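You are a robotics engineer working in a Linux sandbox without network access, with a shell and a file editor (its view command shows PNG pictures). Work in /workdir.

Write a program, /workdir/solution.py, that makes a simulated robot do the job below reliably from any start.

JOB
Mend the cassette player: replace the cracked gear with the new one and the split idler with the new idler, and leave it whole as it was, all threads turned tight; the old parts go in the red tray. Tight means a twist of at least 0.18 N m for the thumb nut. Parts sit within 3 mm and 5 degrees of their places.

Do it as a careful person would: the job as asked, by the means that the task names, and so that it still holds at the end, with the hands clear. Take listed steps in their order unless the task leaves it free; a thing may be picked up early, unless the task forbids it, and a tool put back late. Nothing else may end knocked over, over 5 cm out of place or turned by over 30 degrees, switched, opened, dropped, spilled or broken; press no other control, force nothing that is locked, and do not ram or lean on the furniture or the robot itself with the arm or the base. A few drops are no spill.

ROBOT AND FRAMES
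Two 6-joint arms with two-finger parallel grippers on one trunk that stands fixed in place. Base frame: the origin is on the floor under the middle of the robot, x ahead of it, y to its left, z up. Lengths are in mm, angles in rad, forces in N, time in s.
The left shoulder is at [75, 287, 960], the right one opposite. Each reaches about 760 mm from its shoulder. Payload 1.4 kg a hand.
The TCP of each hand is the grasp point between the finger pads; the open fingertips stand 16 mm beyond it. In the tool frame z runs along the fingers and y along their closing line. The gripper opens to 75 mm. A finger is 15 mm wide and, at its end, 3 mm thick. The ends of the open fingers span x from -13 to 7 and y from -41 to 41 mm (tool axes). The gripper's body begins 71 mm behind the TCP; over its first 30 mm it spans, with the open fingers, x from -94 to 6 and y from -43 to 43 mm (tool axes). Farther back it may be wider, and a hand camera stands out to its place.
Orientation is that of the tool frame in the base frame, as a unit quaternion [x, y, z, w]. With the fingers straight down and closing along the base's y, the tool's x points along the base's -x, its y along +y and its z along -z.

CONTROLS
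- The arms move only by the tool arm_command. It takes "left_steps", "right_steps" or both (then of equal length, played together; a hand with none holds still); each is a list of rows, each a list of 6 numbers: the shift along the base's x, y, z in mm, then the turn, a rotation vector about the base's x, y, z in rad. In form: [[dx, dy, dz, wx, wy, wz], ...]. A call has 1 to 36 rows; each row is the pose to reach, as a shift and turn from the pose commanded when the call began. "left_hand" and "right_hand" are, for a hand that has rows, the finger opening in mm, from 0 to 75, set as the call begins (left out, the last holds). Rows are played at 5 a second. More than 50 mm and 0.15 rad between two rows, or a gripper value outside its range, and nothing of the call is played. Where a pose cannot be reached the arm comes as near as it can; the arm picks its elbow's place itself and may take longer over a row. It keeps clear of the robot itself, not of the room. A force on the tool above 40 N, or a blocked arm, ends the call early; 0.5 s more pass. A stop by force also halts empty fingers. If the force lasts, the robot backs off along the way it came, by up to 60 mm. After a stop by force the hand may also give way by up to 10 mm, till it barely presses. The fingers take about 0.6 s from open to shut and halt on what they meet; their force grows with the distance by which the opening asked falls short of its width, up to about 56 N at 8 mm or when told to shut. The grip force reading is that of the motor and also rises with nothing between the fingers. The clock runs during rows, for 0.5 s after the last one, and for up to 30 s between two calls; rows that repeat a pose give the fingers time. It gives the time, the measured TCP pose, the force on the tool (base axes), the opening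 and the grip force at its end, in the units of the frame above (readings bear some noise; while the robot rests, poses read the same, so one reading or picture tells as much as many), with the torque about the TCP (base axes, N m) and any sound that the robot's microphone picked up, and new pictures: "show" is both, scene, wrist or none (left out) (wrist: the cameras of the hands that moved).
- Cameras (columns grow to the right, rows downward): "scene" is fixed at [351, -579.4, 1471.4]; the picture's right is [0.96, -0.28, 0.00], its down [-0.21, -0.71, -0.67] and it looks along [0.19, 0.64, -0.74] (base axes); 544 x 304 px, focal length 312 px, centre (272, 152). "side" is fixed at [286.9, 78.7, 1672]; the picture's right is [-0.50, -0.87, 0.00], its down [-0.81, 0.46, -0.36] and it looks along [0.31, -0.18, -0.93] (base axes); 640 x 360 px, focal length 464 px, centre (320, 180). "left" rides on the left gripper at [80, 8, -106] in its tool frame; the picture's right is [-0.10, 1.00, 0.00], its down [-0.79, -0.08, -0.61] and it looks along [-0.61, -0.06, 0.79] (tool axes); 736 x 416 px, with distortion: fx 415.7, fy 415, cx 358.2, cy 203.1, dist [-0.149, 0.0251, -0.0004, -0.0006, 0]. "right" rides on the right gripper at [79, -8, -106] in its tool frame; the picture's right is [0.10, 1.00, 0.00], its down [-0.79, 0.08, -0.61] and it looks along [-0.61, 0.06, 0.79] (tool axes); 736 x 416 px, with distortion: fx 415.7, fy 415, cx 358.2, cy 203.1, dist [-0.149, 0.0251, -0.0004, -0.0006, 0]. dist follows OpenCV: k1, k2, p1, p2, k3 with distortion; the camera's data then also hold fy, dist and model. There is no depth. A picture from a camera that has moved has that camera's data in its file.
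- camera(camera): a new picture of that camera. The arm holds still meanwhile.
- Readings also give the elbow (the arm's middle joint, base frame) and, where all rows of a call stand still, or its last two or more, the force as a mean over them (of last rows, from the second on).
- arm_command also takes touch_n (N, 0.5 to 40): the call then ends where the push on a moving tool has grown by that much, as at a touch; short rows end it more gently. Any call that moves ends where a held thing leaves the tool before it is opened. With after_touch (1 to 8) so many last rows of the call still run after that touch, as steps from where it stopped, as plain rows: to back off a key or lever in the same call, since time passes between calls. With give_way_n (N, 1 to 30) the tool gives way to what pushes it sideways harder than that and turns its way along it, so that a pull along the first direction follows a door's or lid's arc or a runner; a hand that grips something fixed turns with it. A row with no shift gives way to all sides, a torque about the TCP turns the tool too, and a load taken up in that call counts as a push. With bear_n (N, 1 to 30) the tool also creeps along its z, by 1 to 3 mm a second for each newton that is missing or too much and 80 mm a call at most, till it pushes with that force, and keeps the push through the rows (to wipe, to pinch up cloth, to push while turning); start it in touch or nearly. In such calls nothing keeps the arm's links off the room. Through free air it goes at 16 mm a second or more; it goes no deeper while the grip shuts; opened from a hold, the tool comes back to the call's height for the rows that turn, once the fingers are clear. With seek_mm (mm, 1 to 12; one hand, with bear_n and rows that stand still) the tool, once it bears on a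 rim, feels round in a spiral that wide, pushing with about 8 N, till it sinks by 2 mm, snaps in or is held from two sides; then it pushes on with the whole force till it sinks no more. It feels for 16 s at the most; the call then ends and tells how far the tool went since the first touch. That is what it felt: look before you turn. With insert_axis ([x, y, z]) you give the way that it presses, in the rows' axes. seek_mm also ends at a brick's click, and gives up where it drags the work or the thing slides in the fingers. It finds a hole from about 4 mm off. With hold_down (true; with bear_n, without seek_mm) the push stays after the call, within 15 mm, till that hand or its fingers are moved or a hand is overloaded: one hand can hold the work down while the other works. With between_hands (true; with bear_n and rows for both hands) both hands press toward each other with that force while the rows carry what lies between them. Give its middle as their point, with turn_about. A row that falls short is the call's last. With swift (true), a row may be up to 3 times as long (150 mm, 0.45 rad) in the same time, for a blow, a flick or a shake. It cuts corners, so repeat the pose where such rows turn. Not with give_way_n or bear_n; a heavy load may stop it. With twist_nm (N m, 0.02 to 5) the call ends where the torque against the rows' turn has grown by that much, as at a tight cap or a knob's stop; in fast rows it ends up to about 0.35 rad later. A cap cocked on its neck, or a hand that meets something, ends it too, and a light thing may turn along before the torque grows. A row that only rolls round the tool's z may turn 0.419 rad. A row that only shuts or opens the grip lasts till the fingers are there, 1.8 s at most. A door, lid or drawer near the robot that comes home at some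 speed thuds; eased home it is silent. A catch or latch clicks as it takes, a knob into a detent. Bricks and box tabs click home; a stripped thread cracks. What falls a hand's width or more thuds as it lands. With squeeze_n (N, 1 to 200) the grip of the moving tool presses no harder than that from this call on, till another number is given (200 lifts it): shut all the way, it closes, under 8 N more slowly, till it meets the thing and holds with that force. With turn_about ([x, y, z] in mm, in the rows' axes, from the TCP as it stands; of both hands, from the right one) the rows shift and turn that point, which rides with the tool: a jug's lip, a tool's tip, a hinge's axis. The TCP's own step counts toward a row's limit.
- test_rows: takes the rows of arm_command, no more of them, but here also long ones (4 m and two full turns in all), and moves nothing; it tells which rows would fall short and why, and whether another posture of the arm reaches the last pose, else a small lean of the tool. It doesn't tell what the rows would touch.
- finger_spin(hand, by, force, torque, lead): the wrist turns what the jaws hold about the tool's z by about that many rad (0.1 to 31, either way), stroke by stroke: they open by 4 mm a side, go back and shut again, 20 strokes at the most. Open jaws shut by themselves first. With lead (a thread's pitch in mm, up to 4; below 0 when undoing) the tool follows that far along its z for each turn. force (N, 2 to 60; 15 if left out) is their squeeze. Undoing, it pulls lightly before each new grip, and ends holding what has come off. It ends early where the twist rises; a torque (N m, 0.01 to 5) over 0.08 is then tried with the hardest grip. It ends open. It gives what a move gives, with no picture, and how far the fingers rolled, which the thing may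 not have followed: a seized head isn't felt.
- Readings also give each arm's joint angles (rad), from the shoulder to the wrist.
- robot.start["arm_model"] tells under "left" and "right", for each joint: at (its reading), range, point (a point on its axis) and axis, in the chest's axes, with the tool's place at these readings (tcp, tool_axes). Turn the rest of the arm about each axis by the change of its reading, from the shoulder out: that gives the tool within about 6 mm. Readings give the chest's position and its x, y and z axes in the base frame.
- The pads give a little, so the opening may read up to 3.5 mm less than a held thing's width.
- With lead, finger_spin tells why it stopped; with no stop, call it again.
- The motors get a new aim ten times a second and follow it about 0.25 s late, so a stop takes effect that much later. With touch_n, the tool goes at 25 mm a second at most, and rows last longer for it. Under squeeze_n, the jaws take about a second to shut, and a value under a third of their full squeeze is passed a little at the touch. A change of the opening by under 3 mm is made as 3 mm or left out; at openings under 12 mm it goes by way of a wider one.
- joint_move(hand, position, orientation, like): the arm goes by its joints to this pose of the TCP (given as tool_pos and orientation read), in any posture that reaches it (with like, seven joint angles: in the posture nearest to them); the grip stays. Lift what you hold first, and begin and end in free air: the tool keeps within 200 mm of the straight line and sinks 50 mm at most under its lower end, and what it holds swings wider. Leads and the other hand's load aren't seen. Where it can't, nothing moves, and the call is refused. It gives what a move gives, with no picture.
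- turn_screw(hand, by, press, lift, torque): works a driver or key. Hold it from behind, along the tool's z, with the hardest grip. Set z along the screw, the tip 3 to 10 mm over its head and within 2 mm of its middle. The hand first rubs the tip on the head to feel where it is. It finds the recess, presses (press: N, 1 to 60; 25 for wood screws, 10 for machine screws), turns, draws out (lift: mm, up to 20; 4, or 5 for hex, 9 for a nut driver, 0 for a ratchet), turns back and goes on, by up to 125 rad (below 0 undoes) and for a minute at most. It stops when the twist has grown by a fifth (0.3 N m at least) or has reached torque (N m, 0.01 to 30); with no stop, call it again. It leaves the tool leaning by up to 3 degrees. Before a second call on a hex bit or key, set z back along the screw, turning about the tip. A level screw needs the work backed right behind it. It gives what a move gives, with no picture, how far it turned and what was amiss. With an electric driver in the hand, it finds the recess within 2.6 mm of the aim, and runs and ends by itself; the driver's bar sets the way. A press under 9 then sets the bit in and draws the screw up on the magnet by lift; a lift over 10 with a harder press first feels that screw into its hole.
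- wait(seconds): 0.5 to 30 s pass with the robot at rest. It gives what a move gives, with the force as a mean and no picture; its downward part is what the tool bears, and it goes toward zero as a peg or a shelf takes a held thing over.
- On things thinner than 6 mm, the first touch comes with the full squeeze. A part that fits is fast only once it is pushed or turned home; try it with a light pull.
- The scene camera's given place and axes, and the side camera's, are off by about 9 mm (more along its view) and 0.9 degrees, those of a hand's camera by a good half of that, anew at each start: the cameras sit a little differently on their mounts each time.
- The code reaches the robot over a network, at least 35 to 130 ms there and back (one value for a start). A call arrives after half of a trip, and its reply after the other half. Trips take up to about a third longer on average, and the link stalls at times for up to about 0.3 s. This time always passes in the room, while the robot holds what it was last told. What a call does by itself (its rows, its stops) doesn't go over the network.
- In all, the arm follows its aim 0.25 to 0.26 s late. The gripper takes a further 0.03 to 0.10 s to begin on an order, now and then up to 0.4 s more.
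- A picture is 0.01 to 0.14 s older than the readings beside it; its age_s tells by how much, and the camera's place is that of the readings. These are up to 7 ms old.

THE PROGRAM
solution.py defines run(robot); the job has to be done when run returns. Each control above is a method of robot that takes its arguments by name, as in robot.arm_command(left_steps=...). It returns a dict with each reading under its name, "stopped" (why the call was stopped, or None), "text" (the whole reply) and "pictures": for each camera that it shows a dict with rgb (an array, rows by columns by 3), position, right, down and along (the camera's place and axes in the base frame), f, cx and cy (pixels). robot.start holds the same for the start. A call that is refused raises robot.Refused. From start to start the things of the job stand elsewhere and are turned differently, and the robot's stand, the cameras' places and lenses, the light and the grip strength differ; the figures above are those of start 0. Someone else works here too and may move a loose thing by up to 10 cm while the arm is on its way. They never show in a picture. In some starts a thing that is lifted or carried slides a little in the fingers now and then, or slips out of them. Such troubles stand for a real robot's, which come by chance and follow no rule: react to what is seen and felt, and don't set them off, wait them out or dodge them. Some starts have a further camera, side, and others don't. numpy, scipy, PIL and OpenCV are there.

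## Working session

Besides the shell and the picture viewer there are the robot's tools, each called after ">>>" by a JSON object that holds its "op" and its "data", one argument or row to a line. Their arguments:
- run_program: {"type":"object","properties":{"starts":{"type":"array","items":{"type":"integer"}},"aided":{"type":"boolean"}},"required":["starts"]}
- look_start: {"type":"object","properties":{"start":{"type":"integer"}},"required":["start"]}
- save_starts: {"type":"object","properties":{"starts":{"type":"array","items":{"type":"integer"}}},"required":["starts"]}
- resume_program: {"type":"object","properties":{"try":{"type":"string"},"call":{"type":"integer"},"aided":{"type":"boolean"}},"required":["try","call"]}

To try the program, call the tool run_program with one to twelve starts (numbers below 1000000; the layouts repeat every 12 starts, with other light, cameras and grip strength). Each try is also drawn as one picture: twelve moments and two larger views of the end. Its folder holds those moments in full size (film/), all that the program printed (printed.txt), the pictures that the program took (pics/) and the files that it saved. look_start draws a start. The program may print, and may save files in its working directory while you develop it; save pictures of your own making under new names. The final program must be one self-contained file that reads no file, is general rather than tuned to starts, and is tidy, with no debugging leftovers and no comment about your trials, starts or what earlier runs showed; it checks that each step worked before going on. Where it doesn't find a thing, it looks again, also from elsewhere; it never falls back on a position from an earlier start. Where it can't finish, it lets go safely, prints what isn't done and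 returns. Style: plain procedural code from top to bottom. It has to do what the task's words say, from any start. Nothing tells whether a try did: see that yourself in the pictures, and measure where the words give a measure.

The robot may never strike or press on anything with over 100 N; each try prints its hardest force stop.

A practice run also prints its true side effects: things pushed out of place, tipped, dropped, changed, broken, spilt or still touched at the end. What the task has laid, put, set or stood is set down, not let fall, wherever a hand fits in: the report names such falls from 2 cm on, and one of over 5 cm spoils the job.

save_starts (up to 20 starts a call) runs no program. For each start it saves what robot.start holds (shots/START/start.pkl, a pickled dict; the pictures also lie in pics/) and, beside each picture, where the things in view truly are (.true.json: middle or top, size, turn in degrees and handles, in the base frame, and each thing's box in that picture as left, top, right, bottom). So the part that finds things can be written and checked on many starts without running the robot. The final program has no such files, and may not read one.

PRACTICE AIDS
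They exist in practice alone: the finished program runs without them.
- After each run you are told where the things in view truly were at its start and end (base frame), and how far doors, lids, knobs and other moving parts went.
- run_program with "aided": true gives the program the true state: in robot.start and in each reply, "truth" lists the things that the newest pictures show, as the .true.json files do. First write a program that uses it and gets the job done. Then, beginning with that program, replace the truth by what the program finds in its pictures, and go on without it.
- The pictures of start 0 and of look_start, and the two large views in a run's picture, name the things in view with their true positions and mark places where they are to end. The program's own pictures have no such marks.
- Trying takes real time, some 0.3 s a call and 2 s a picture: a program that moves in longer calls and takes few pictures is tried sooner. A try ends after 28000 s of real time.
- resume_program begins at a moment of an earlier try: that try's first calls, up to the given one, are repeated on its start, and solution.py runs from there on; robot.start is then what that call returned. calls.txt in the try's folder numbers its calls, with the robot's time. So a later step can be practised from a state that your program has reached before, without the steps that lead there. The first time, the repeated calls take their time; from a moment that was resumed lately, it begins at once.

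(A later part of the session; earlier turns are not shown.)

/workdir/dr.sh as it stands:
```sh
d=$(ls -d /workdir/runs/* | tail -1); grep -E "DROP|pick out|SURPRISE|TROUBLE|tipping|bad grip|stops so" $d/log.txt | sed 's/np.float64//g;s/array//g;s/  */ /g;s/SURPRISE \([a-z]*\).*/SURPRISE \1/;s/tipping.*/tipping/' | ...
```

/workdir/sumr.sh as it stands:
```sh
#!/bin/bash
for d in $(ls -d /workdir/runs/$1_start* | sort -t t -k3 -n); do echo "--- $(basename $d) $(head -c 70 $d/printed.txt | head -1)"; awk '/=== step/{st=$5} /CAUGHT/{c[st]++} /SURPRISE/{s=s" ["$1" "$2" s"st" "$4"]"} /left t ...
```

View /workdir/v.png

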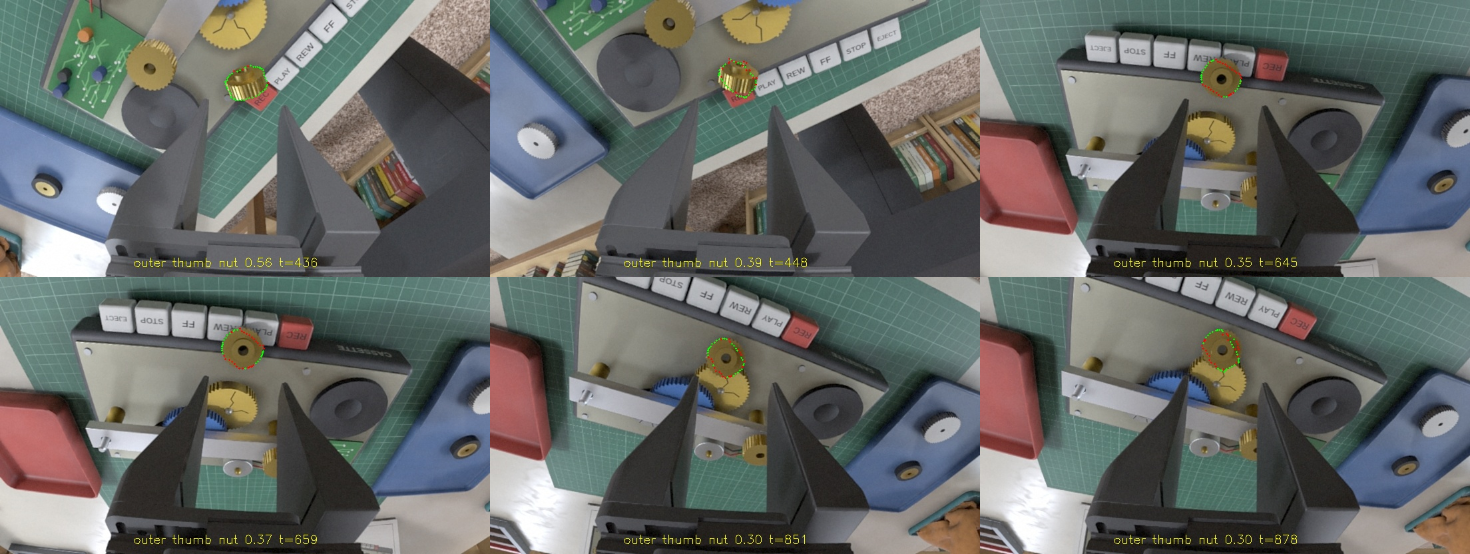

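>>> {"op": "run_program", "data": {
  "starts": [24,25,26,27,28,29,30,31,32,33,34,35]
}}

```text
start 24: the program ran to its end; ended at 1618 s after 965 calls; force stops 0; side effects: none; picture: runs/037_start24/film.png
truly, at the start (base frame, mm): cassette player middle [487.0, -31.0, 776.0], turned -109.0 degrees; gear middle [460.0, 215.0, 748.0], turned -90.0 degrees; idler middle [572.0, 236.0, 748.0], turned 14.0 degrees; reel wheel middle [484.0, -67.0, 782.0], turned -109.0 degrees; bridge bar middle [484.0, -67.0, 797.0], turned -109.0 degrees; thumb nut middle [505.0, -6.0, 808.0], turned -109.0 degrees; thumb nut middle [463.0, -129.0, 808.0], turned -109.0 degrees; cracked gear middle [471.0, -37.0, 777.0], turned -109.0 degrees; split idler middle [497.0, -93.0, 777.0], turned -109.0 degrees; deck scrap top [526.0, -260.0, 744.0], turned -93.0 degrees; red tray middle [526.0, -260.0, 752.0], turned -93.0 degrees; blue tray middle [525.0, 235.0, 746.0], turned -90.0 degrees
truly, at the end (base frame, mm): cassette player middle [481.0, -24.0, 776.0], turned -107.0 degrees; gear middle [465.0, -31.0, 777.0], turned -157.0 degrees; idler middle [492.0, -86.0, 777.0], turned -25.0 degrees; reel wheel middle [479.0, -60.0, 782.0], turned 115.0 degrees; bridge bar middle [480.0, -60.0, 797.0], turned -107.0 degrees; thumb nut middle [498.0, 2.0, 808.0], turned -68.0 degrees; thumb nut middle [460.0, -122.0, 808.0], turned -68.0 degrees; cracked gear middle [513.0, -256.0, 748.0], turned -170.0 degrees; split idler middle [564.0, -236.0, 748.0], turned 16.0 degrees; deck scrap top [531.0, -259.0, 744.0], turned -94.0 degrees; red tray middle [531.0, -259.0, 752.0], turned -94.0 degrees; blue tray middle [525.0, 235.0, 746.0], turned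 -90.0 degrees; orange t-shirt middle [641.0, 483.0, 781.0], its own corners (two of the hem, then the upper outer ends) [[640.0, 472.0, 783.0], [648.0, 476.0, 745.0], [660.0, 543.0, 745.0], [698.0, 440.0, 745.0]], the middle of its top edge [702.0, 488.0, 746.0], 17% lying open

start 25: the program ran to its end; ended at 1634 s after 996 calls; force stops 0; side effects: none; picture: runs/037_start25/film.png
truly, at the start (base frame, mm): cassette player middle [538.0, -99.0, 776.0], turned -146.0 degrees; gear middle [410.0, 154.0, 748.0], turned -90.0 degrees; idler middle [533.0, 231.0, 748.0], turned -61.0 degrees; reel wheel middle [515.0, -127.0, 782.0], turned -146.0 degrees; bridge bar middle [515.0, -127.0, 797.0], turned -146.0 degrees; thumb nut middle [568.0, -90.0, 808.0], turned -146.0 degrees; thumb nut middle [461.0, -163.0, 808.0], turned -146.0 degrees; cracked gear middle [522.0, -95.0, 777.0], turned -146.0 degrees; split idler middle [509.0, -155.0, 777.0], turned -146.0 degrees; deck scrap top [471.0, -333.0, 744.0], turned -100.0 degrees; red tray middle [471.0, -333.0, 752.0], turned -100.0 degrees; blue tray middle [475.0, 174.0, 746.0], turned -90.0 degrees
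truly, at the end (base frame, mm): cassette player middle [513.0, -99.0, 776.0], turned -146.0 degrees; gear middle [497.0, -94.0, 777.0], turned -31.0 degrees; idler middle [484.0, -154.0, 777.0], turned -24.0 degrees; reel wheel middle [490.0, -126.0, 782.0], turned -94.0 degrees; bridge bar middle [489.0, -125.0, 797.0], turned -146.0 degrees; thumb nut middle [543.0, -89.0, 808.0], turned -106.0 degrees; thumb nut middle [436.0, -163.0, 808.0], turned -109.0 degrees; cracked gear middle [453.0, -328.0, 748.0], turned -171.0 degrees; split idler middle [500.0, -358.0, 748.0], turned 141.0 degrees; deck scrap top [471.0, -333.0, 744.0], turned -100.0 degrees; red tray middle [471.0, -333.0, 752.0], turned -100.0 degrees; blue tray middle [476.0, 175.0, 746.0], turned -90.0 degrees; orange t-shirt middle [591.0, 433.0, 781.0], its own corners (two of the hem, then the upper outer ends) [[590.0, 422.0, 783.0], [598.0, 426.0, 745.0], [610.0, 493.0, 745.0], [648.0, 390.0, 745.0]], the middle of its top edge [652.0, 438.0, 746.0], 17% lying open; teal tray middle [600.0, 440.0, 746.0], turned -90.0 degrees

start 26: the program ran to its end; ended at 1768 s after 1022 calls; force stops 0; side effects: none; picture: runs/037_start26/film.png
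truly, at the start (base frame, mm): cassette player middle [473.0, -35.0, 776.0], turned -70.0 degrees; gear middle [460.0, 215.0, 748.0], turned -90.0 degrees; idler middle [572.0, 262.0, 748.0], turned 106.0 degrees; reel wheel middle [493.0, -65.0, 782.0], turned -70.0 degrees; bridge bar middle [493.0, -65.0, 797.0], turned -70.0 degrees; thumb nut middle [471.0, -4.0, 808.0], turned -70.0 degrees; thumb nut middle [516.0, -126.0, 808.0], turned -70.0 degrees; cracked gear middle [464.0, -50.0, 777.0], turned -70.0 degrees; split idler middle [519.0, -77.0, 777.0], turned -70.0 degrees; deck scrap top [531.0, -281.0, 744.0], turned -86.0 degrees; red tray middle [531.0, -281.0, 752.0], turned -86.0 degrees; blue tray middle [525.0, 235.0, 746.0], turned -90.0 degrees
truly, at the end (base frame, mm): cassette player middle [455.0, -54.0, 776.0], turned -70.0 degrees; gear middle [446.0, -69.0, 777.0], turned 33.0 degrees; idler middle [502.0, -96.0, 777.0], turned -61.0 degrees; reel wheel middle [475.0, -84.0, 782.0], turned -10.0 degrees; bridge bar middle [475.0, -84.0, 797.0], turned -70.0 degrees; thumb nut middle [453.0, -23.0, 808.0], turned -29.0 degrees; thumb nut middle [497.0, -145.0, 808.0], turned -25.0 degrees; cracked gear middle [516.0, -279.0, 748.0], turned -32.0 degrees; split idler middle [564.0, -258.0, 748.0], turned -83.0 degrees; deck scrap top [531.0, -282.0, 744.0], turned -87.0 degrees; blue tray middle [525.0, 235.0, 746.0], turned -90.0 degrees; red tray middle [531.0, -282.0, 752.0], turned -87.0 degrees; orange t-shirt middle [641.0, 483.0, 781.0], its own corners (two of the hem, then the upper outer ends) [[640.0, 472.0, 783.0], [648.0, 476.0, 745.0], [660.0, 543.0, 745.0], [698.0, 440.0, 745.0]], the middle of its top edge [702.0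, 488.0, 746.0], 17% lying open

start 27: the program ran to its end; ended at 1655 s after 998 calls; force stops 0; side effects: none; picture: runs/037_start27/film.png
truly, at the start (base frame, mm): cassette player middle [474.0, -36.0, 776.0], turned -75.0 degrees; gear middle [294.0, 203.0, 748.0], turned -85.0 degrees; idler middle [408.0, 216.0, 748.0], turned -136.0 degrees; reel wheel middle [492.0, -68.0, 782.0], turned -75.0 degrees; bridge bar middle [492.0, -68.0, 797.0], turned -75.0 degrees; thumb nut middle [475.0, -5.0, 808.0], turned -75.0 degrees; thumb nut middle [508.0, -131.0, 808.0], turned -75.0 degrees; cracked gear middle [464.0, -50.0, 777.0], turned -75.0 degrees; split idler middle [517.0, -83.0, 777.0], turned -75.0 degrees; deck scrap top [383.0, -267.0, 744.0], turned -93.0 degrees; red tray middle [383.0, -267.0, 752.0], turned -93.0 degrees; blue tray middle [357.0, 228.0, 746.0], turned -85.0 degrees; yellow tub middle [510.0, -542.0, 762.0], turned -90.0 degrees
truly, at the end (base frame, mm): cassette player middle [445.0, -41.0, 776.0], turned -75.0 degrees; gear middle [436.0, -55.0, 777.0], turned -120.0 degrees; idler middle [488.0, -88.0, 777.0], turned 139.0 degrees; reel wheel middle [463.0, -73.0, 782.0], turned -73.0 degrees; bridge bar middle [463.0, -73.0, 797.0], turned -74.0 degrees; thumb nut middle [446.0, -10.0, 808.0], turned -2.0 degrees; thumb nut middle [480.0, -136.0, 808.0], turned -41.0 degrees; cracked gear middle [370.0, -267.0, 748.0], turned -27.0 degrees; split idler middle [424.0, -249.0, 748.0], turned -95.0 degrees; deck scrap top [383.0, -267.0, 744.0], turned -93.0 degrees; red tray middle [383.0, -267.0, 752.0], turned -93.0 degrees; blue tray middle [358.0, 229.0, 746.0], turned -85.0 degrees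; orange t-shirt middle [491.0, 483.0, 781.0], its own corners (two of the hem, then the upper outer ends) [[490.0, 472.0, 783.0], [498.0, 476.0, 745.0], [510.0, 543.0, 745.0], [548.0, 441.0, 745.0]], the middle of its top edge [552.0, 488.0, 746.0], 17% lying open; teal tray middle [500.0, 490.0, 746.0], turned -90.0 degrees; yellow tub middle [510.0, -542.0, 762.0], turned -90.0 degrees

start 28: the program ran to its end; ended at 1662 s after 987 calls; force stops 0; side effects: none; picture: runs/037_start28/film.png
truly, at the start (base frame, mm): cassette player middle [485.0, -110.0, 776.0], turned -93.0 degrees; gear middle [499.0, 153.0, 748.0], turned -86.0 degrees; idler middle [545.0, 233.0, 748.0], turned 56.0 degrees; reel wheel middle [492.0, -146.0, 782.0], turned -93.0 degrees; bridge bar middle [492.0, -146.0, 797.0], turned -93.0 degrees; thumb nut middle [496.0, -81.0, 808.0], turned -93.0 degrees; thumb nut middle [488.0, -211.0, 808.0], turned -93.0 degrees; cracked gear middle [472.0, -121.0, 777.0], turned -93.0 degrees; split idler middle [511.0, -168.0, 777.0], turned -93.0 degrees; deck scrap top [572.0, -328.0, 744.0], turned -86.0 degrees; blue tray middle [563.0, 177.0, 746.0], turned -86.0 degrees; red tray middle [572.0, -328.0, 752.0], turned -86.0 degrees
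truly, at the end (base frame, mm): cassette player middle [463.0, -115.0, 776.0], turned -92.0 degrees; gear middle [450.0, -125.0, 777.0], turned -11.0 degrees; idler middle [491.0, -171.0, 777.0], turned 99.0 degrees; reel wheel middle [471.0, -150.0, 782.0], turned -92.0 degrees; bridge bar middle [471.0, -150.0, 797.0], turned -92.0 degrees; thumb nut middle [473.0, -85.0, 808.0], turned -58.0 degrees; thumb nut middle [468.0, -215.0, 808.0], turned -79.0 degrees; cracked gear middle [550.0, -331.0, 748.0], turned -96.0 degrees; split idler middle [602.0, -350.0, 748.0], turned -81.0 degrees; deck scrap top [572.0, -328.0, 744.0], turned -86.0 degrees; red tray middle [572.0, -328.0, 752.0], turned -86.0 degrees; blue tray middle [563.0, 176.0, 746.0], turned -86.0 degrees

start 29: the program ran to its end; ended at 1690 s after 1000 calls; force stops 0; side effects: none; picture: runs/037_start29/film.png
truly, at the start (base frame, mm): cassette player middle [474.0, -84.0, 776.0], turned -98.0 degrees; gear middle [412.0, 168.0, 748.0], turned -100.0 degrees; idler middle [470.0, 125.0, 748.0], turned -23.0 degrees; reel wheel middle [478.0, -120.0, 782.0], turned -98.0 degrees; bridge bar middle [478.0, -120.0, 797.0], turned -98.0 degrees; thumb nut middle [487.0, -56.0, 808.0], turned -98.0 degrees; thumb nut middle [469.0, -184.0, 808.0], turned -98.0 degrees; cracked gear middle [460.0, -93.0, 777.0], turned -98.0 degrees; split idler middle [495.0, -143.0, 777.0], turned -98.0 degrees; deck scrap top [544.0, -317.0, 744.0], turned -96.0 degrees; blue tray middle [480.0, 177.0, 746.0], turned -100.0 degrees; red tray middle [544.0, -317.0, 752.0], turned -96.0 degrees
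truly, at the end (base frame, mm): cassette player middle [453.0, -90.0, 776.0], turned -95.0 degrees; gear middle [439.0, -99.0, 777.0], turned 148.0 degrees; idler middle [477.0, -148.0, 777.0], turned -138.0 degrees; reel wheel middle [459.0, -125.0, 782.0], turned -121.0 degrees; bridge bar middle [459.0, -126.0, 797.0], turned -95.0 degrees; thumb nut middle [465.0, -61.0, 808.0], turned -59.0 degrees; thumb nut middle [453.0, -190.0, 808.0], turned -51.0 degrees; cracked gear middle [518.0, -316.0, 748.0], turned -53.0 degrees; split idler middle [574.0, -302.0, 748.0], turned 161.0 degrees; deck scrap top [544.0, -317.0, 744.0], turned -96.0 degrees; blue tray middle [480.0, 178.0, 746.0], turned -100.0 degrees; red tray middle [544.0, -317.0, 752.0], turned -96.0 degrees; orange t-shirt middle [641.0, 433.0, 781.0], its own corners (two of the hem, then the upper outer ends) [[640.0, 422.0, 783.0], [648.0, 426.0, 745.0], [660.0, 493.0, 745.0], [698.0, 390.0, 745.0]], the middle of its top edge [702.0, 438.0, 746.0], 17% lying open; teal tray middle [650.0, 440.0, 746.0], turned -90.0 degrees

start 30: the program ran to its end; ended at 948 s after 560 calls; force stops 0; side effects: none; picture: runs/037_start30/film.png
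truly, at the start (base frame, mm): cassette player middle [524.0, 75.0, 776.0], turned -53.0 degrees; gear middle [460.0, 315.0, 748.0], turned -90.0 degrees; idler middle [470.0, 384.0, 748.0], turned 94.0 degrees; reel wheel middle [552.0, 53.0, 782.0], turned -53.0 degrees; bridge bar middle [552.0, 53.0, 797.0], turned -53.0 degrees; thumb nut middle [513.0, 105.0, 808.0], turned -53.0 degrees; thumb nut middle [591.0, 0.0, 808.0], turned -53.0 degrees; cracked gear middle [520.0, 59.0, 777.0], turned -53.0 degrees; split idler middle [581.0, 48.0, 777.0], turned -53.0 degrees; deck scrap top [534.0, -183.0, 744.0], turned -85.0 degrees; red tray middle [534.0, -183.0, 752.0], turned -85.0 degrees; blue tray middle [525.0, 335.0, 746.0], turned -90.0 degrees
truly, at the end (base frame, mm): cassette player middle [409.0, 15.0, 776.0], turned -81.0 degrees; gear middle [398.0, 2.0, 777.0], turned -145.0 degrees; idler middle [470.0, 383.0, 748.0], turned 94.0 degrees; reel wheel middle [395.0, -236.0, 749.0], turned -48.0 degrees; bridge bar middle [478.0, -303.0, 744.0], turned 178.0 degrees; thumb nut middle [393.0, 185.0, 747.0], turned -81.0 degrees; thumb nut middle [395.0, -163.0, 747.0], turned -122.0 degrees; cracked gear middle [517.0, -183.0, 748.0], turned 165.0 degrees; split idler middle [441.0, -42.0, 786.0], turned -76.0 degrees; deck scrap top [534.0, -183.0, 744.0], turned -85.0 degrees; blue tray middle [525.0, 334.0, 746.0], turned -90.0 degrees; red tray middle [534.0, -183.0, 752.0], turned -85.0 degrees; yellow tub middle [660.0, -442.0, 762.0], turned -90.0 degrees; orange t-shirt middle [641.0, 583.0, 781.0], its own corners (two of the hem, then the upper outer ends) [[640.0, 572.0, 783.0], [648.0, 576.0, 745.0], [660.0, 643.0, 745.0], [698.0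, 540.0, 745.0]], the middle of its top edge [702.0, 588.0, 746.0], 17% lying open
Stopped: the split idler was not found. Not done: put the split idler in the red tray; fit the new idler; put back the reel wheel; put back the bridge bar; screw the outer thumb nut on tight; screw the inner thumb nut on tight; check the cracked gear in the red tray; check the split idler in the red tray; move the player back.

start 31: the program ran to its end; ended at 1649 s after 969 calls; force stops 0; side effects: none; picture: runs/037_start31/film.png
truly, at the start (base frame, mm): cassette player middle [487.0, 50.0, 776.0], turned -96.0 degrees; gear middle [410.0, 265.0, 748.0], turned -90.0 degrees; idler middle [491.0, 288.0, 748.0], turned -20.0 degrees; reel wheel middle [492.0, 14.0, 782.0], turned -96.0 degrees; bridge bar middle [492.0, 14.0, 797.0], turned -96.0 degrees; thumb nut middle [499.0, 79.0, 808.0], turned -96.0 degrees; thumb nut middle [485.0, -51.0, 808.0], turned -96.0 degrees; cracked gear middle [473.0, 40.0, 777.0], turned -96.0 degrees; split idler middle [510.0, -9.0, 777.0], turned -96.0 degrees; deck scrap top [496.0, -219.0, 744.0], turned -95.0 degrees; red tray middle [496.0, -219.0, 752.0], turned -95.0 degrees; blue tray middle [475.0, 285.0, 746.0], turned -90.0 degrees
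truly, at the end (base frame, mm): cassette player middle [468.0, 36.0, 776.0], turned -97.0 degrees; gear middle [454.0, 26.0, 777.0], turned -152.0 degrees; idler middle [490.0, -23.0, 777.0], turned -70.0 degrees; reel wheel middle [472.0, 0.0, 782.0], turned 40.0 degrees; bridge bar middle [473.0, -1.0, 797.0], turned -97.0 degrees; thumb nut middle [480.0, 64.0, 808.0], turned 103.0 degrees; thumb nut middle [464.0, -65.0, 808.0], turned -56.0 degrees; cracked gear middle [486.0, -218.0, 748.0], turned -162.0 degrees; split idler middle [533.0, -196.0, 748.0], turned -15.0 degrees; deck scrap top [496.0, -219.0, 744.0], turned -95.0 degrees; blue tray middle [475.0, 285.0, 746.0], turned -90.0 degrees; red tray middle [496.0, -219.0, 752.0], turned -95.0 degrees; orange t-shirt middle [591.0, 533.0, 781.0], its own corners (two of the hem, then the upper outer ends) [[590.0, 522.0, 783.0], [598.0, 526.0, 745.0], [610.0, 593.0, 745.0], [648.0, 490.0, 745.0]], the middle of its top edge [652.0, 538.0, 746.0], 17% lying open; yellow tub middle [610.0, -492.0, 762.0], turned -90.0 degrees; teal tray middle [600.0, 540.0, 746.0], turned -90.0 degrees

start 32: the program ran to its end; ended at 1692 s after 1002 calls; force stops 0; side effects: none; picture: runs/037_start32/film.png
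truly, at the start (base frame, mm): cassette player middle [491.0, 78.0, 776.0], turned -66.0 degrees; gear middle [360.0, 315.0, 748.0], turned -90.0 degrees; idler middle [396.0, 384.0, 748.0], turned -34.0 degrees; reel wheel middle [513.0, 50.0, 782.0], turned -66.0 degrees; bridge bar middle [513.0, 50.0, 797.0], turned -66.0 degrees; thumb nut middle [487.0, 109.0, 808.0], turned -66.0 degrees; thumb nut middle [540.0, -9.0, 808.0], turned -66.0 degrees; cracked gear middle [483.0, 63.0, 777.0], turned -66.0 degrees; split idler middle [540.0, 40.0, 777.0], turned -66.0 degrees; deck scrap top [421.0, -158.0, 744.0], turned -84.0 degrees; red tray middle [421.0, -158.0, 752.0], turned -84.0 degrees; blue tray middle [425.0, 335.0, 746.0], turned -90.0 degrees
truly, at the end (base frame, mm): cassette player middle [465.0, 73.0, 776.0], turned -66.0 degrees; gear middle [458.0, 58.0, 777.0], turned -126.0 degrees; idler middle [515.0, 34.0, 777.0], turned -114.0 degrees; reel wheel middle [488.0, 45.0, 782.0], turned -68.0 degrees; bridge bar middle [488.0, 45.0, 797.0], turned -66.0 degrees; thumb nut middle [461.0, 104.0, 808.0], turned -34.0 degrees; thumb nut middle [514.0, -15.0, 808.0], turned -72.0 degrees; cracked gear middle [428.0, -156.0, 748.0], turned -12.0 degrees; split idler middle [381.0, -138.0, 748.0], turned -91.0 degrees; deck scrap top [422.0, -157.0, 744.0], turned -84.0 degrees; blue tray middle [427.0, 334.0, 746.0], turned -90.0 degrees; red tray middle [422.0, -157.0, 752.0], turned -84.0 degrees; yellow tub middle [560.0, -442.0, 762.0], turned -90.0 degrees; orange t-shirt middle [541.0, 583.0, 781.0], its own corners (two of the hem, then the upper outer ends) [[540.0, 572.0, 783.0], [548.0, 576.0, 745.0], [560.0, 643.0, 745.0], [598.0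, 540.0, 745.0]], the middle of its top edge [602.0, 588.0, 746.0], 17% lying open; teal tray middle [550.0, 590.0, 746.0], turned -90.0 degrees

start 33: the program ran to its end; ended at 1621 s after 995 calls; force stops 0; side effects: none; picture: runs/037_start33/film.png
truly, at the start (base frame, mm): cassette player middle [514.0, -93.0, 776.0], turned -106.0 degrees; gear middle [510.0, 165.0, 748.0], turned -90.0 degrees; idler middle [529.0, 235.0, 748.0], turned 130.0 degrees; reel wheel middle [513.0, -129.0, 782.0], turned -106.0 degrees; bridge bar middle [513.0, -129.0, 797.0], turned -106.0 degrees; thumb nut middle [530.0, -66.0, 808.0], turned -106.0 degrees; thumb nut middle [495.0, -191.0, 808.0], turned -106.0 degrees; cracked gear middle [498.0, -100.0, 777.0], turned -106.0 degrees; split idler middle [527.0, -154.0, 777.0], turned -106.0 degrees; deck scrap top [604.0, -331.0, 744.0], turned -79.0 degrees; red tray middle [604.0, -331.0, 752.0], turned -79.0 degrees; blue tray middle [575.0, 185.0, 746.0], turned -90.0 degrees
truly, at the end (base frame, mm): cassette player middle [488.0, -108.0, 776.0], turned -102.0 degrees; gear middle [473.0, -116.0, 777.0], turned -177.0 degrees; idler middle [505.0, -168.0, 777.0], turned 105.0 degrees; reel wheel middle [490.0, -144.0, 782.0], turned -102.0 degrees; bridge bar middle [490.0, -145.0, 797.0], turned -102.0 degrees; thumb nut middle [503.0, -81.0, 808.0], turned -70.0 degrees; thumb nut middle [476.0, -208.0, 808.0], turned -68.0 degrees; cracked gear middle [571.0, -328.0, 748.0], turned 161.0 degrees; split idler middle [628.0, -311.0, 748.0], turned -53.0 degrees; deck scrap top [606.0, -331.0, 744.0], turned -79.0 degrees; red tray middle [606.0, -331.0, 752.0], turned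 -79.0 degrees; blue tray middle [575.0, 184.0, 746.0], turned -90.0 degrees; orange t-shirt middle [691.0, 433.0, 781.0], its own corners (two of the hem, then the upper outer ends) [[690.0, 422.0, 783.0], [698.0, 426.0, 745.0], [710.0, 492.0, 745.0], [748.0, 390.0, 745.0]], the middle of its top edge [752.0, 438.0, 746.0], 17% lying open

start 34: the program ran to its end; ended at 1785 s after 1041 calls; force stops 0; side effects: none; picture: runs/037_start34/film.png
truly, at the start (base frame, mm): cassette player middle [461.0, -96.0, 776.0], turned -94.0 degrees; gear middle [457.0, 150.0, 748.0], turned -88.0 degrees; idler middle [558.0, 154.0, 748.0], turned -137.0 degrees; reel wheel middle [468.0, -131.0, 782.0], turned -94.0 degrees; bridge bar middle [468.0, -131.0, 797.0], turned -94.0 degrees; thumb nut middle [472.0, -66.0, 808.0], turned -94.0 degrees; thumb nut middle [463.0, -196.0, 808.0], turned -94.0 degrees; cracked gear middle [447.0, -106.0, 777.0], turned -94.0 degrees; split idler middle [487.0, -153.0, 777.0], turned -94.0 degrees; deck scrap top [526.0, -333.0, 744.0], turned -93.0 degrees; red tray middle [526.0, -333.0, 752.0], turned -93.0 degrees; blue tray middle [521.0, 173.0, 746.0], turned -88.0 degrees
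truly, at the end (base frame, mm): cassette player middle [441.0, -91.0, 776.0], turned -94.0 degrees; gear middle [428.0, -101.0, 777.0], turned -145.0 degrees; idler middle [467.0, -149.0, 777.0], turned 120.0 degrees; reel wheel middle [448.0, -126.0, 782.0], turned -93.0 degrees; bridge bar middle [448.0, -127.0, 797.0], turned -94.0 degrees; thumb nut middle [452.0, -62.0, 808.0], turned -55.0 degrees; thumb nut middle [444.0, -192.0, 808.0], turned 116.0 degrees; cracked gear middle [506.0, -333.0, 748.0], turned 179.0 degrees; split idler middle [563.0, -311.0, 748.0], turned 22.0 degrees; deck scrap top [526.0, -333.0, 744.0], turned -93.0 degrees; red tray middle [526.0, -333.0, 752.0], turned -93.0 degrees; blue tray middle [522.0, 173.0, 746.0], turned -88.0 degrees; orange t-shirt middle [641.0, 433.0, 781.0], its own corners (two of the hem, then the upper outer ends) [[640.0, 422.0, 783.0], [648.0, 426.0, 745.0], [660.0, 493.0, 745.0], [698.0, 390.0, 745.0]], the middle of its top edge [702.0, 438.0, 746.0], 17% lying open; teal tray middle [650.0, 440.0, 746.0], turned -90.0 degrees

start 35: the program ran to its end; ended at 1733 s after 1089 calls; force stops 0; side effects: none; picture: runs/037_start35/film.png
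truly, at the start (base frame, mm): cassette player middle [464.0, -104.0, 776.0], turned -88.0 degrees; gear middle [410.0, 160.0, 748.0], turned -96.0 degrees; idler middle [529.0, 191.0, 748.0], turned 59.0 degrees; reel wheel middle [474.0, -138.0, 782.0], turned -88.0 degrees; bridge bar middle [474.0, -138.0, 797.0], turned -88.0 degrees; thumb nut middle [471.0, -73.0, 808.0], turned -88.0 degrees; thumb nut middle [477.0, -203.0, 808.0], turned -88.0 degrees; cracked gear middle [451.0, -115.0, 777.0], turned -88.0 degrees; split idler middle [495.0, -158.0, 777.0], turned -88.0 degrees; deck scrap top [475.0, -325.0, 744.0], turned -90.0 degrees; red tray middle [475.0, -325.0, 752.0], turned -90.0 degrees; blue tray middle [476.0, 174.0, 746.0], turned -96.0 degrees; yellow tub middle [610.0, -592.0, 762.0], turned -90.0 degrees
truly, at the end (base frame, mm): cassette player middle [464.0, -104.0, 776.0], turned -88.0 degrees; gear middle [452.0, -115.0, 777.0], turned 106.0 degrees; idler middle [496.0, -158.0, 777.0], turned 113.0 degrees; reel wheel middle [474.0, -138.0, 782.0], turned -44.0 degrees; bridge bar middle [474.0, -139.0, 797.0], turned -88.0 degrees; thumb nut middle [472.0, -74.0, 808.0], turned -60.0 degrees; thumb nut middle [477.0, -203.0, 808.0], turned -51.0 degrees; cracked gear middle [472.0, -325.0, 748.0], turned -169.0 degrees; split idler middle [431.0, -354.0, 748.0], turned -45.0 degrees; deck scrap top [477.0, -329.0, 744.0], turned -89.0 degrees; red tray middle [477.0, -329.0, 752.0], turned -89.0 degrees; blue tray middle [477.0, 173.0, 746.0], turned -96.0 degrees; orange t-shirt middle [591.0, 433.0, 781.0], its own corners (two of the hem, then the upper outer ends) [[590.0, 422.0, 783.0], [598.0, 426.0, 745.0], [610.0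, 493.0, 745.0], [648.0, 390.0, 745.0]], the middle of its top edge [652.0, 438.0, 746.0], 17% lying open; teal tray middle [600.0, 440.0, 746.0], turned -90.0 degrees
```

```bash
cd /workdir; ./sumr.sh 037; awk '/=== step 7/{p=1} p' runs/037_start30/log.txt | grep -v "pick out" | cut -c1-170 | head -30;  awk '/=== step 7/{p=1} p' runs/037_start30/log.txt | grep  "pick out" | sed 's/np.float64//g;s/array//g;s/  */ /g' | cut -c1-150 | head -8
```

```text
--- 037_start24 
 caught s12:1
--- 037_start25 
 [917 #158 s9 part] caught s8:1 caught s11:2 caught s12:1
--- 037_start26 
 [floor s6 -2.6] caught s8:1 caught s10:1
--- 037_start27 
 caught s9:2 caught s11:3
--- 037_start28 
 caught s8:1 caught s9:1
--- 037_start29 
 caught s6:1
--- 037_start30 Stopped: the split idler was not found. Not done: put the split idler 
 [LEFT s7] [788 #144 s7 part] [803 #149 s7 part] [818 #154 s7 part] [834 #159 s7 part]
--- 037_start31 
 caught s6:1 caught s9:1 caught s11:1 caught s12:2
--- 037_start32 
 [1010 #183 s11 part] caught s11:3 caught s12:1
--- 037_start33 
 [floor s12 3.3] caught s6:1 caught s12:3
--- 037_start34 
 [1048 #176 s9 part] caught s6:2
--- 037_start35 
 [940 #165 s9 part] [982 #171 s9 part] [LEFT s11] [1139 #202 s11 part] caught s6:5 caught s9:1 caught s10:1 caught s11:5
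 767 #138 === step 7 scrap split idler call 448
 767 #138 spot split idler [ 562. -150.] yaw 0.0 room 16 cost 39 [518]
 770 #138 take split idler right pitch 0.4 cost 5.4 d 461 turn -1.1
 777 #139    look 0.65 [ 1.1 -1.4 -0.2 -0.2 -0.3 -0.1]
 777 #140    see split idler 0.74 0.59 [-0.   0.  -0.   0.   0.1  0. ]
 779 #141    look 0.60 [-1.   0.5  0.1 -0.   0.1 -0. ]
 779 #142    see split idler 0.78 0.64 [-0.1  0.1 -0.  -0.   0.   0. ]
 785 #143    look 0.56 [-0.7  1.1  0.2  0.1 -0.   0.2]
 785 #144    see split idler 0.77 0.64 0.77 0.64 [-0.1 -0.3  0.  -0.1 -0.  -0. ]
 785 #144    held [ 2.1  0.1 19. ] tip [21.2 20.8 36.6] ax [12.9 18.1] yaw 55 q2 1.44 q5 1.06 w 33.7 F [1.8, 1.1, 1.5] Mz 0.0 lead [-1.6 -0.8 -2.1  0.1  0.3  0.2]
 788 #144 SAID stopped in row 4 (right hand): the held thing left the tool; the commanded pose is now the measured one
 788 #144 SURPRISE part tip [20.4 19.2 95.1] ax [12.9 17.7] yaw 55 q2 1.33 q5 1.06 w 9.9 F [1.8, 1.0, -0.1] Mz -0.01 lead [0. 0. 0. 0. 0. 0.] []
 795 #145    look 0.78 [ 0.7 -0.5  0.5  0.1  0.3 -0.1]
 795 #146    see split idler 0.25 0.09 0.26 0.11 [ 0.3 -0.6 -6.2  0.1 -0.1 -0. ]
 795 #146    sits False 0.26 up -6.2
 797 #147    see split idler 0.61 0.47 [ 1.5  1.4  2.1  0.  -0.  -0. ]
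 797 #148    see split idler 0.31 0.30 [ 2.8 -0.4  0.2 -0.   0.   0. ]
 797 #148 spot split idler [ 562. -150.] yaw 0.0 room 16 cost 39 [518]
 797 #148 take split idler right pitch 0.4 cost 5.4 d 455 turn 1.1
 803 #149    see split idler 0.32 0.18 0.31 0.17 [-2.5  1.6  0.2  0.  -0.  -0. ]
 803 #149 SURPRISE part tip [24.7 15.6 82.4] ax [-22.4   2.9] yaw 175 q2 1.44 q5 -1.09 w 49.0 F [0.5, -0.5, 0.1] Mz -0.02 lead [ 1.6 -0.5 -2.3 -0.1  0.5 -0.2] []
 810 #150    look 0.78 [-0.9  0.9  0.2 -0.2  0.   0.1]
 810 #151    see split idler 0.29 0.08 0.29 0.14 [ 0.3 -0.5 -6.  -0.  -0.   0. ]
 810 #151    sits False 0.29 up -6.0
 812 #152    see split idler 0.61 0.46 [ 2.2  0.5  1.4  0.  -0.  -0. ]
 812 #153    see split idler 0.29 0.30 [2.7 2.5 0.7 0.  0.  0. ]
 812 #153 spot split idler [ 562. -150.] yaw 0.0 room 16 cost 39 [518]
 812 #153 take split idler right pitch 0.4 cost 5.4 d 456 turn 1.1
 818 #154    see split idler 0.33 0.19 0.32 0.19 [-3.2  0.9  1.4  0.1 -0.  -0. ]
 818 #154 SURPRISE part tip [26.5 17.1 76.9] ax [-22.3   2.6] yaw 175 q2 1.43 q5 -1.10 w 49.0 F [-0.9, 0.4, 1.6] Mz -0.03 lead [-0.8 -0.2 -2.1 -0.2  0.4 -0.1] []
 797 #148 pick out split idler [('0.61', ([440.7, -38.6, 774.1])), ('0.31', ([463. , 28.6, 772.2]))]
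 812 #153 pick out split idler [('0.61', ([441.4, -38.1, 773.4])), ('0.30', ([463. , 31.4, 772.7]))]
 827 #158 pick out split idler [('0.59', ([441.6, -37.9, 773.2])), ('0.31', ([463.5, 29. , 772. ]))]
 842 #162 pick out split idler [('0.32', ([463.3, 29.3, 771.6]))]
 845 #163 pick out split idler [('0.23', ([351.2, -92.6, 764.8]))]
 850 #164 pick out split idler [('0.36', ([463.8, 33.3, 772.9]))]
 853 #165 pick out split idler [('0.38', ([326.7, 25.2, 765.3]))]
 856 #168 pick out split idler [('0.47', ([436. , 117.4, 772.7])), ('0.29', ([461.6, 30.2, 771.5])), ('0.29', ([350.9, -89.2, 766.6]))]
```

```bash
cd /workdir/runs/037_start30; python3 - <<'E'
import cv2,numpy as np
ims=[cv2.resize(cv2.imread('d%03d.jpg'%n),(552,312)) for n in (146,147,149,159)]
cv2.imwrite('/workdir/v.png',np.vstack([np.hstack(ims[:2]),np.hstack(ims[2:])]))
E
cd /workdir; grep -c "left the tool" runs/0{2,3}*_start*/log.txt | grep -v ":0" | tr '\n' ' '; echo; for f in $(grep -l "left the tool" runs/0{2,3}*_start*/log.txt); do awk -v f=$f '/=== step/{st=$5" "$6" "$7" "$8} /left the tool/{getline; print f, st, $5,$6,$7,$8,$9}' $f; done | cut -c1-140
```

```text
runs/021_start10/log.txt:7 runs/024_start10/log.txt:2 runs/025_start0/log.txt:1 runs/030_start12/log.txt:1 runs/037_start30/log.txt:1 runs/037_start35/log.txt:1 
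runs/021_start10/log.txt 10 call 572  bar',) t953.0 tip [390.1 -29.4
runs/021_start10/log.txt 11 call 641  14 up 0.0 seen -0.2
runs/021_start10/log.txt 11 call 641  nut',) t1351.0 tip [ 71.4
runs/021_start10/log.txt 11 call 641  nut',) t1370.7 tip [ 70.1
runs/021_start10/log.txt 11 call 641  nut',) t1391.2 tip [ 72.6
runs/021_start10/log.txt 11 call 641  nut',) t1412.8 tip [ 73.
runs/021_start10/log.txt 11 call 641  nut',) t1434.2 tip [ 69.3
runs/024_start10/log.txt 2 park inner thumb tip [-65.4 0.7 117.6] ax
runs/024_start10/log.txt 12 mount inner thumb tip [194.1 -58.9 13. ]
runs/025_start0/log.txt 11 mount outer thumb tip [60.6 5.1 85.5] ax
runs/030_start12/log.txt 1 park outer thumb tip [103.2 -17.1 114.4] ax
runs/037_start30/log.txt 7 scrap split idler tip [20.4 19.2 95.1] ax
runs/037_start35/log.txt 11 mount outer thumb tip [ -8.7 -133.6 17.1]
```

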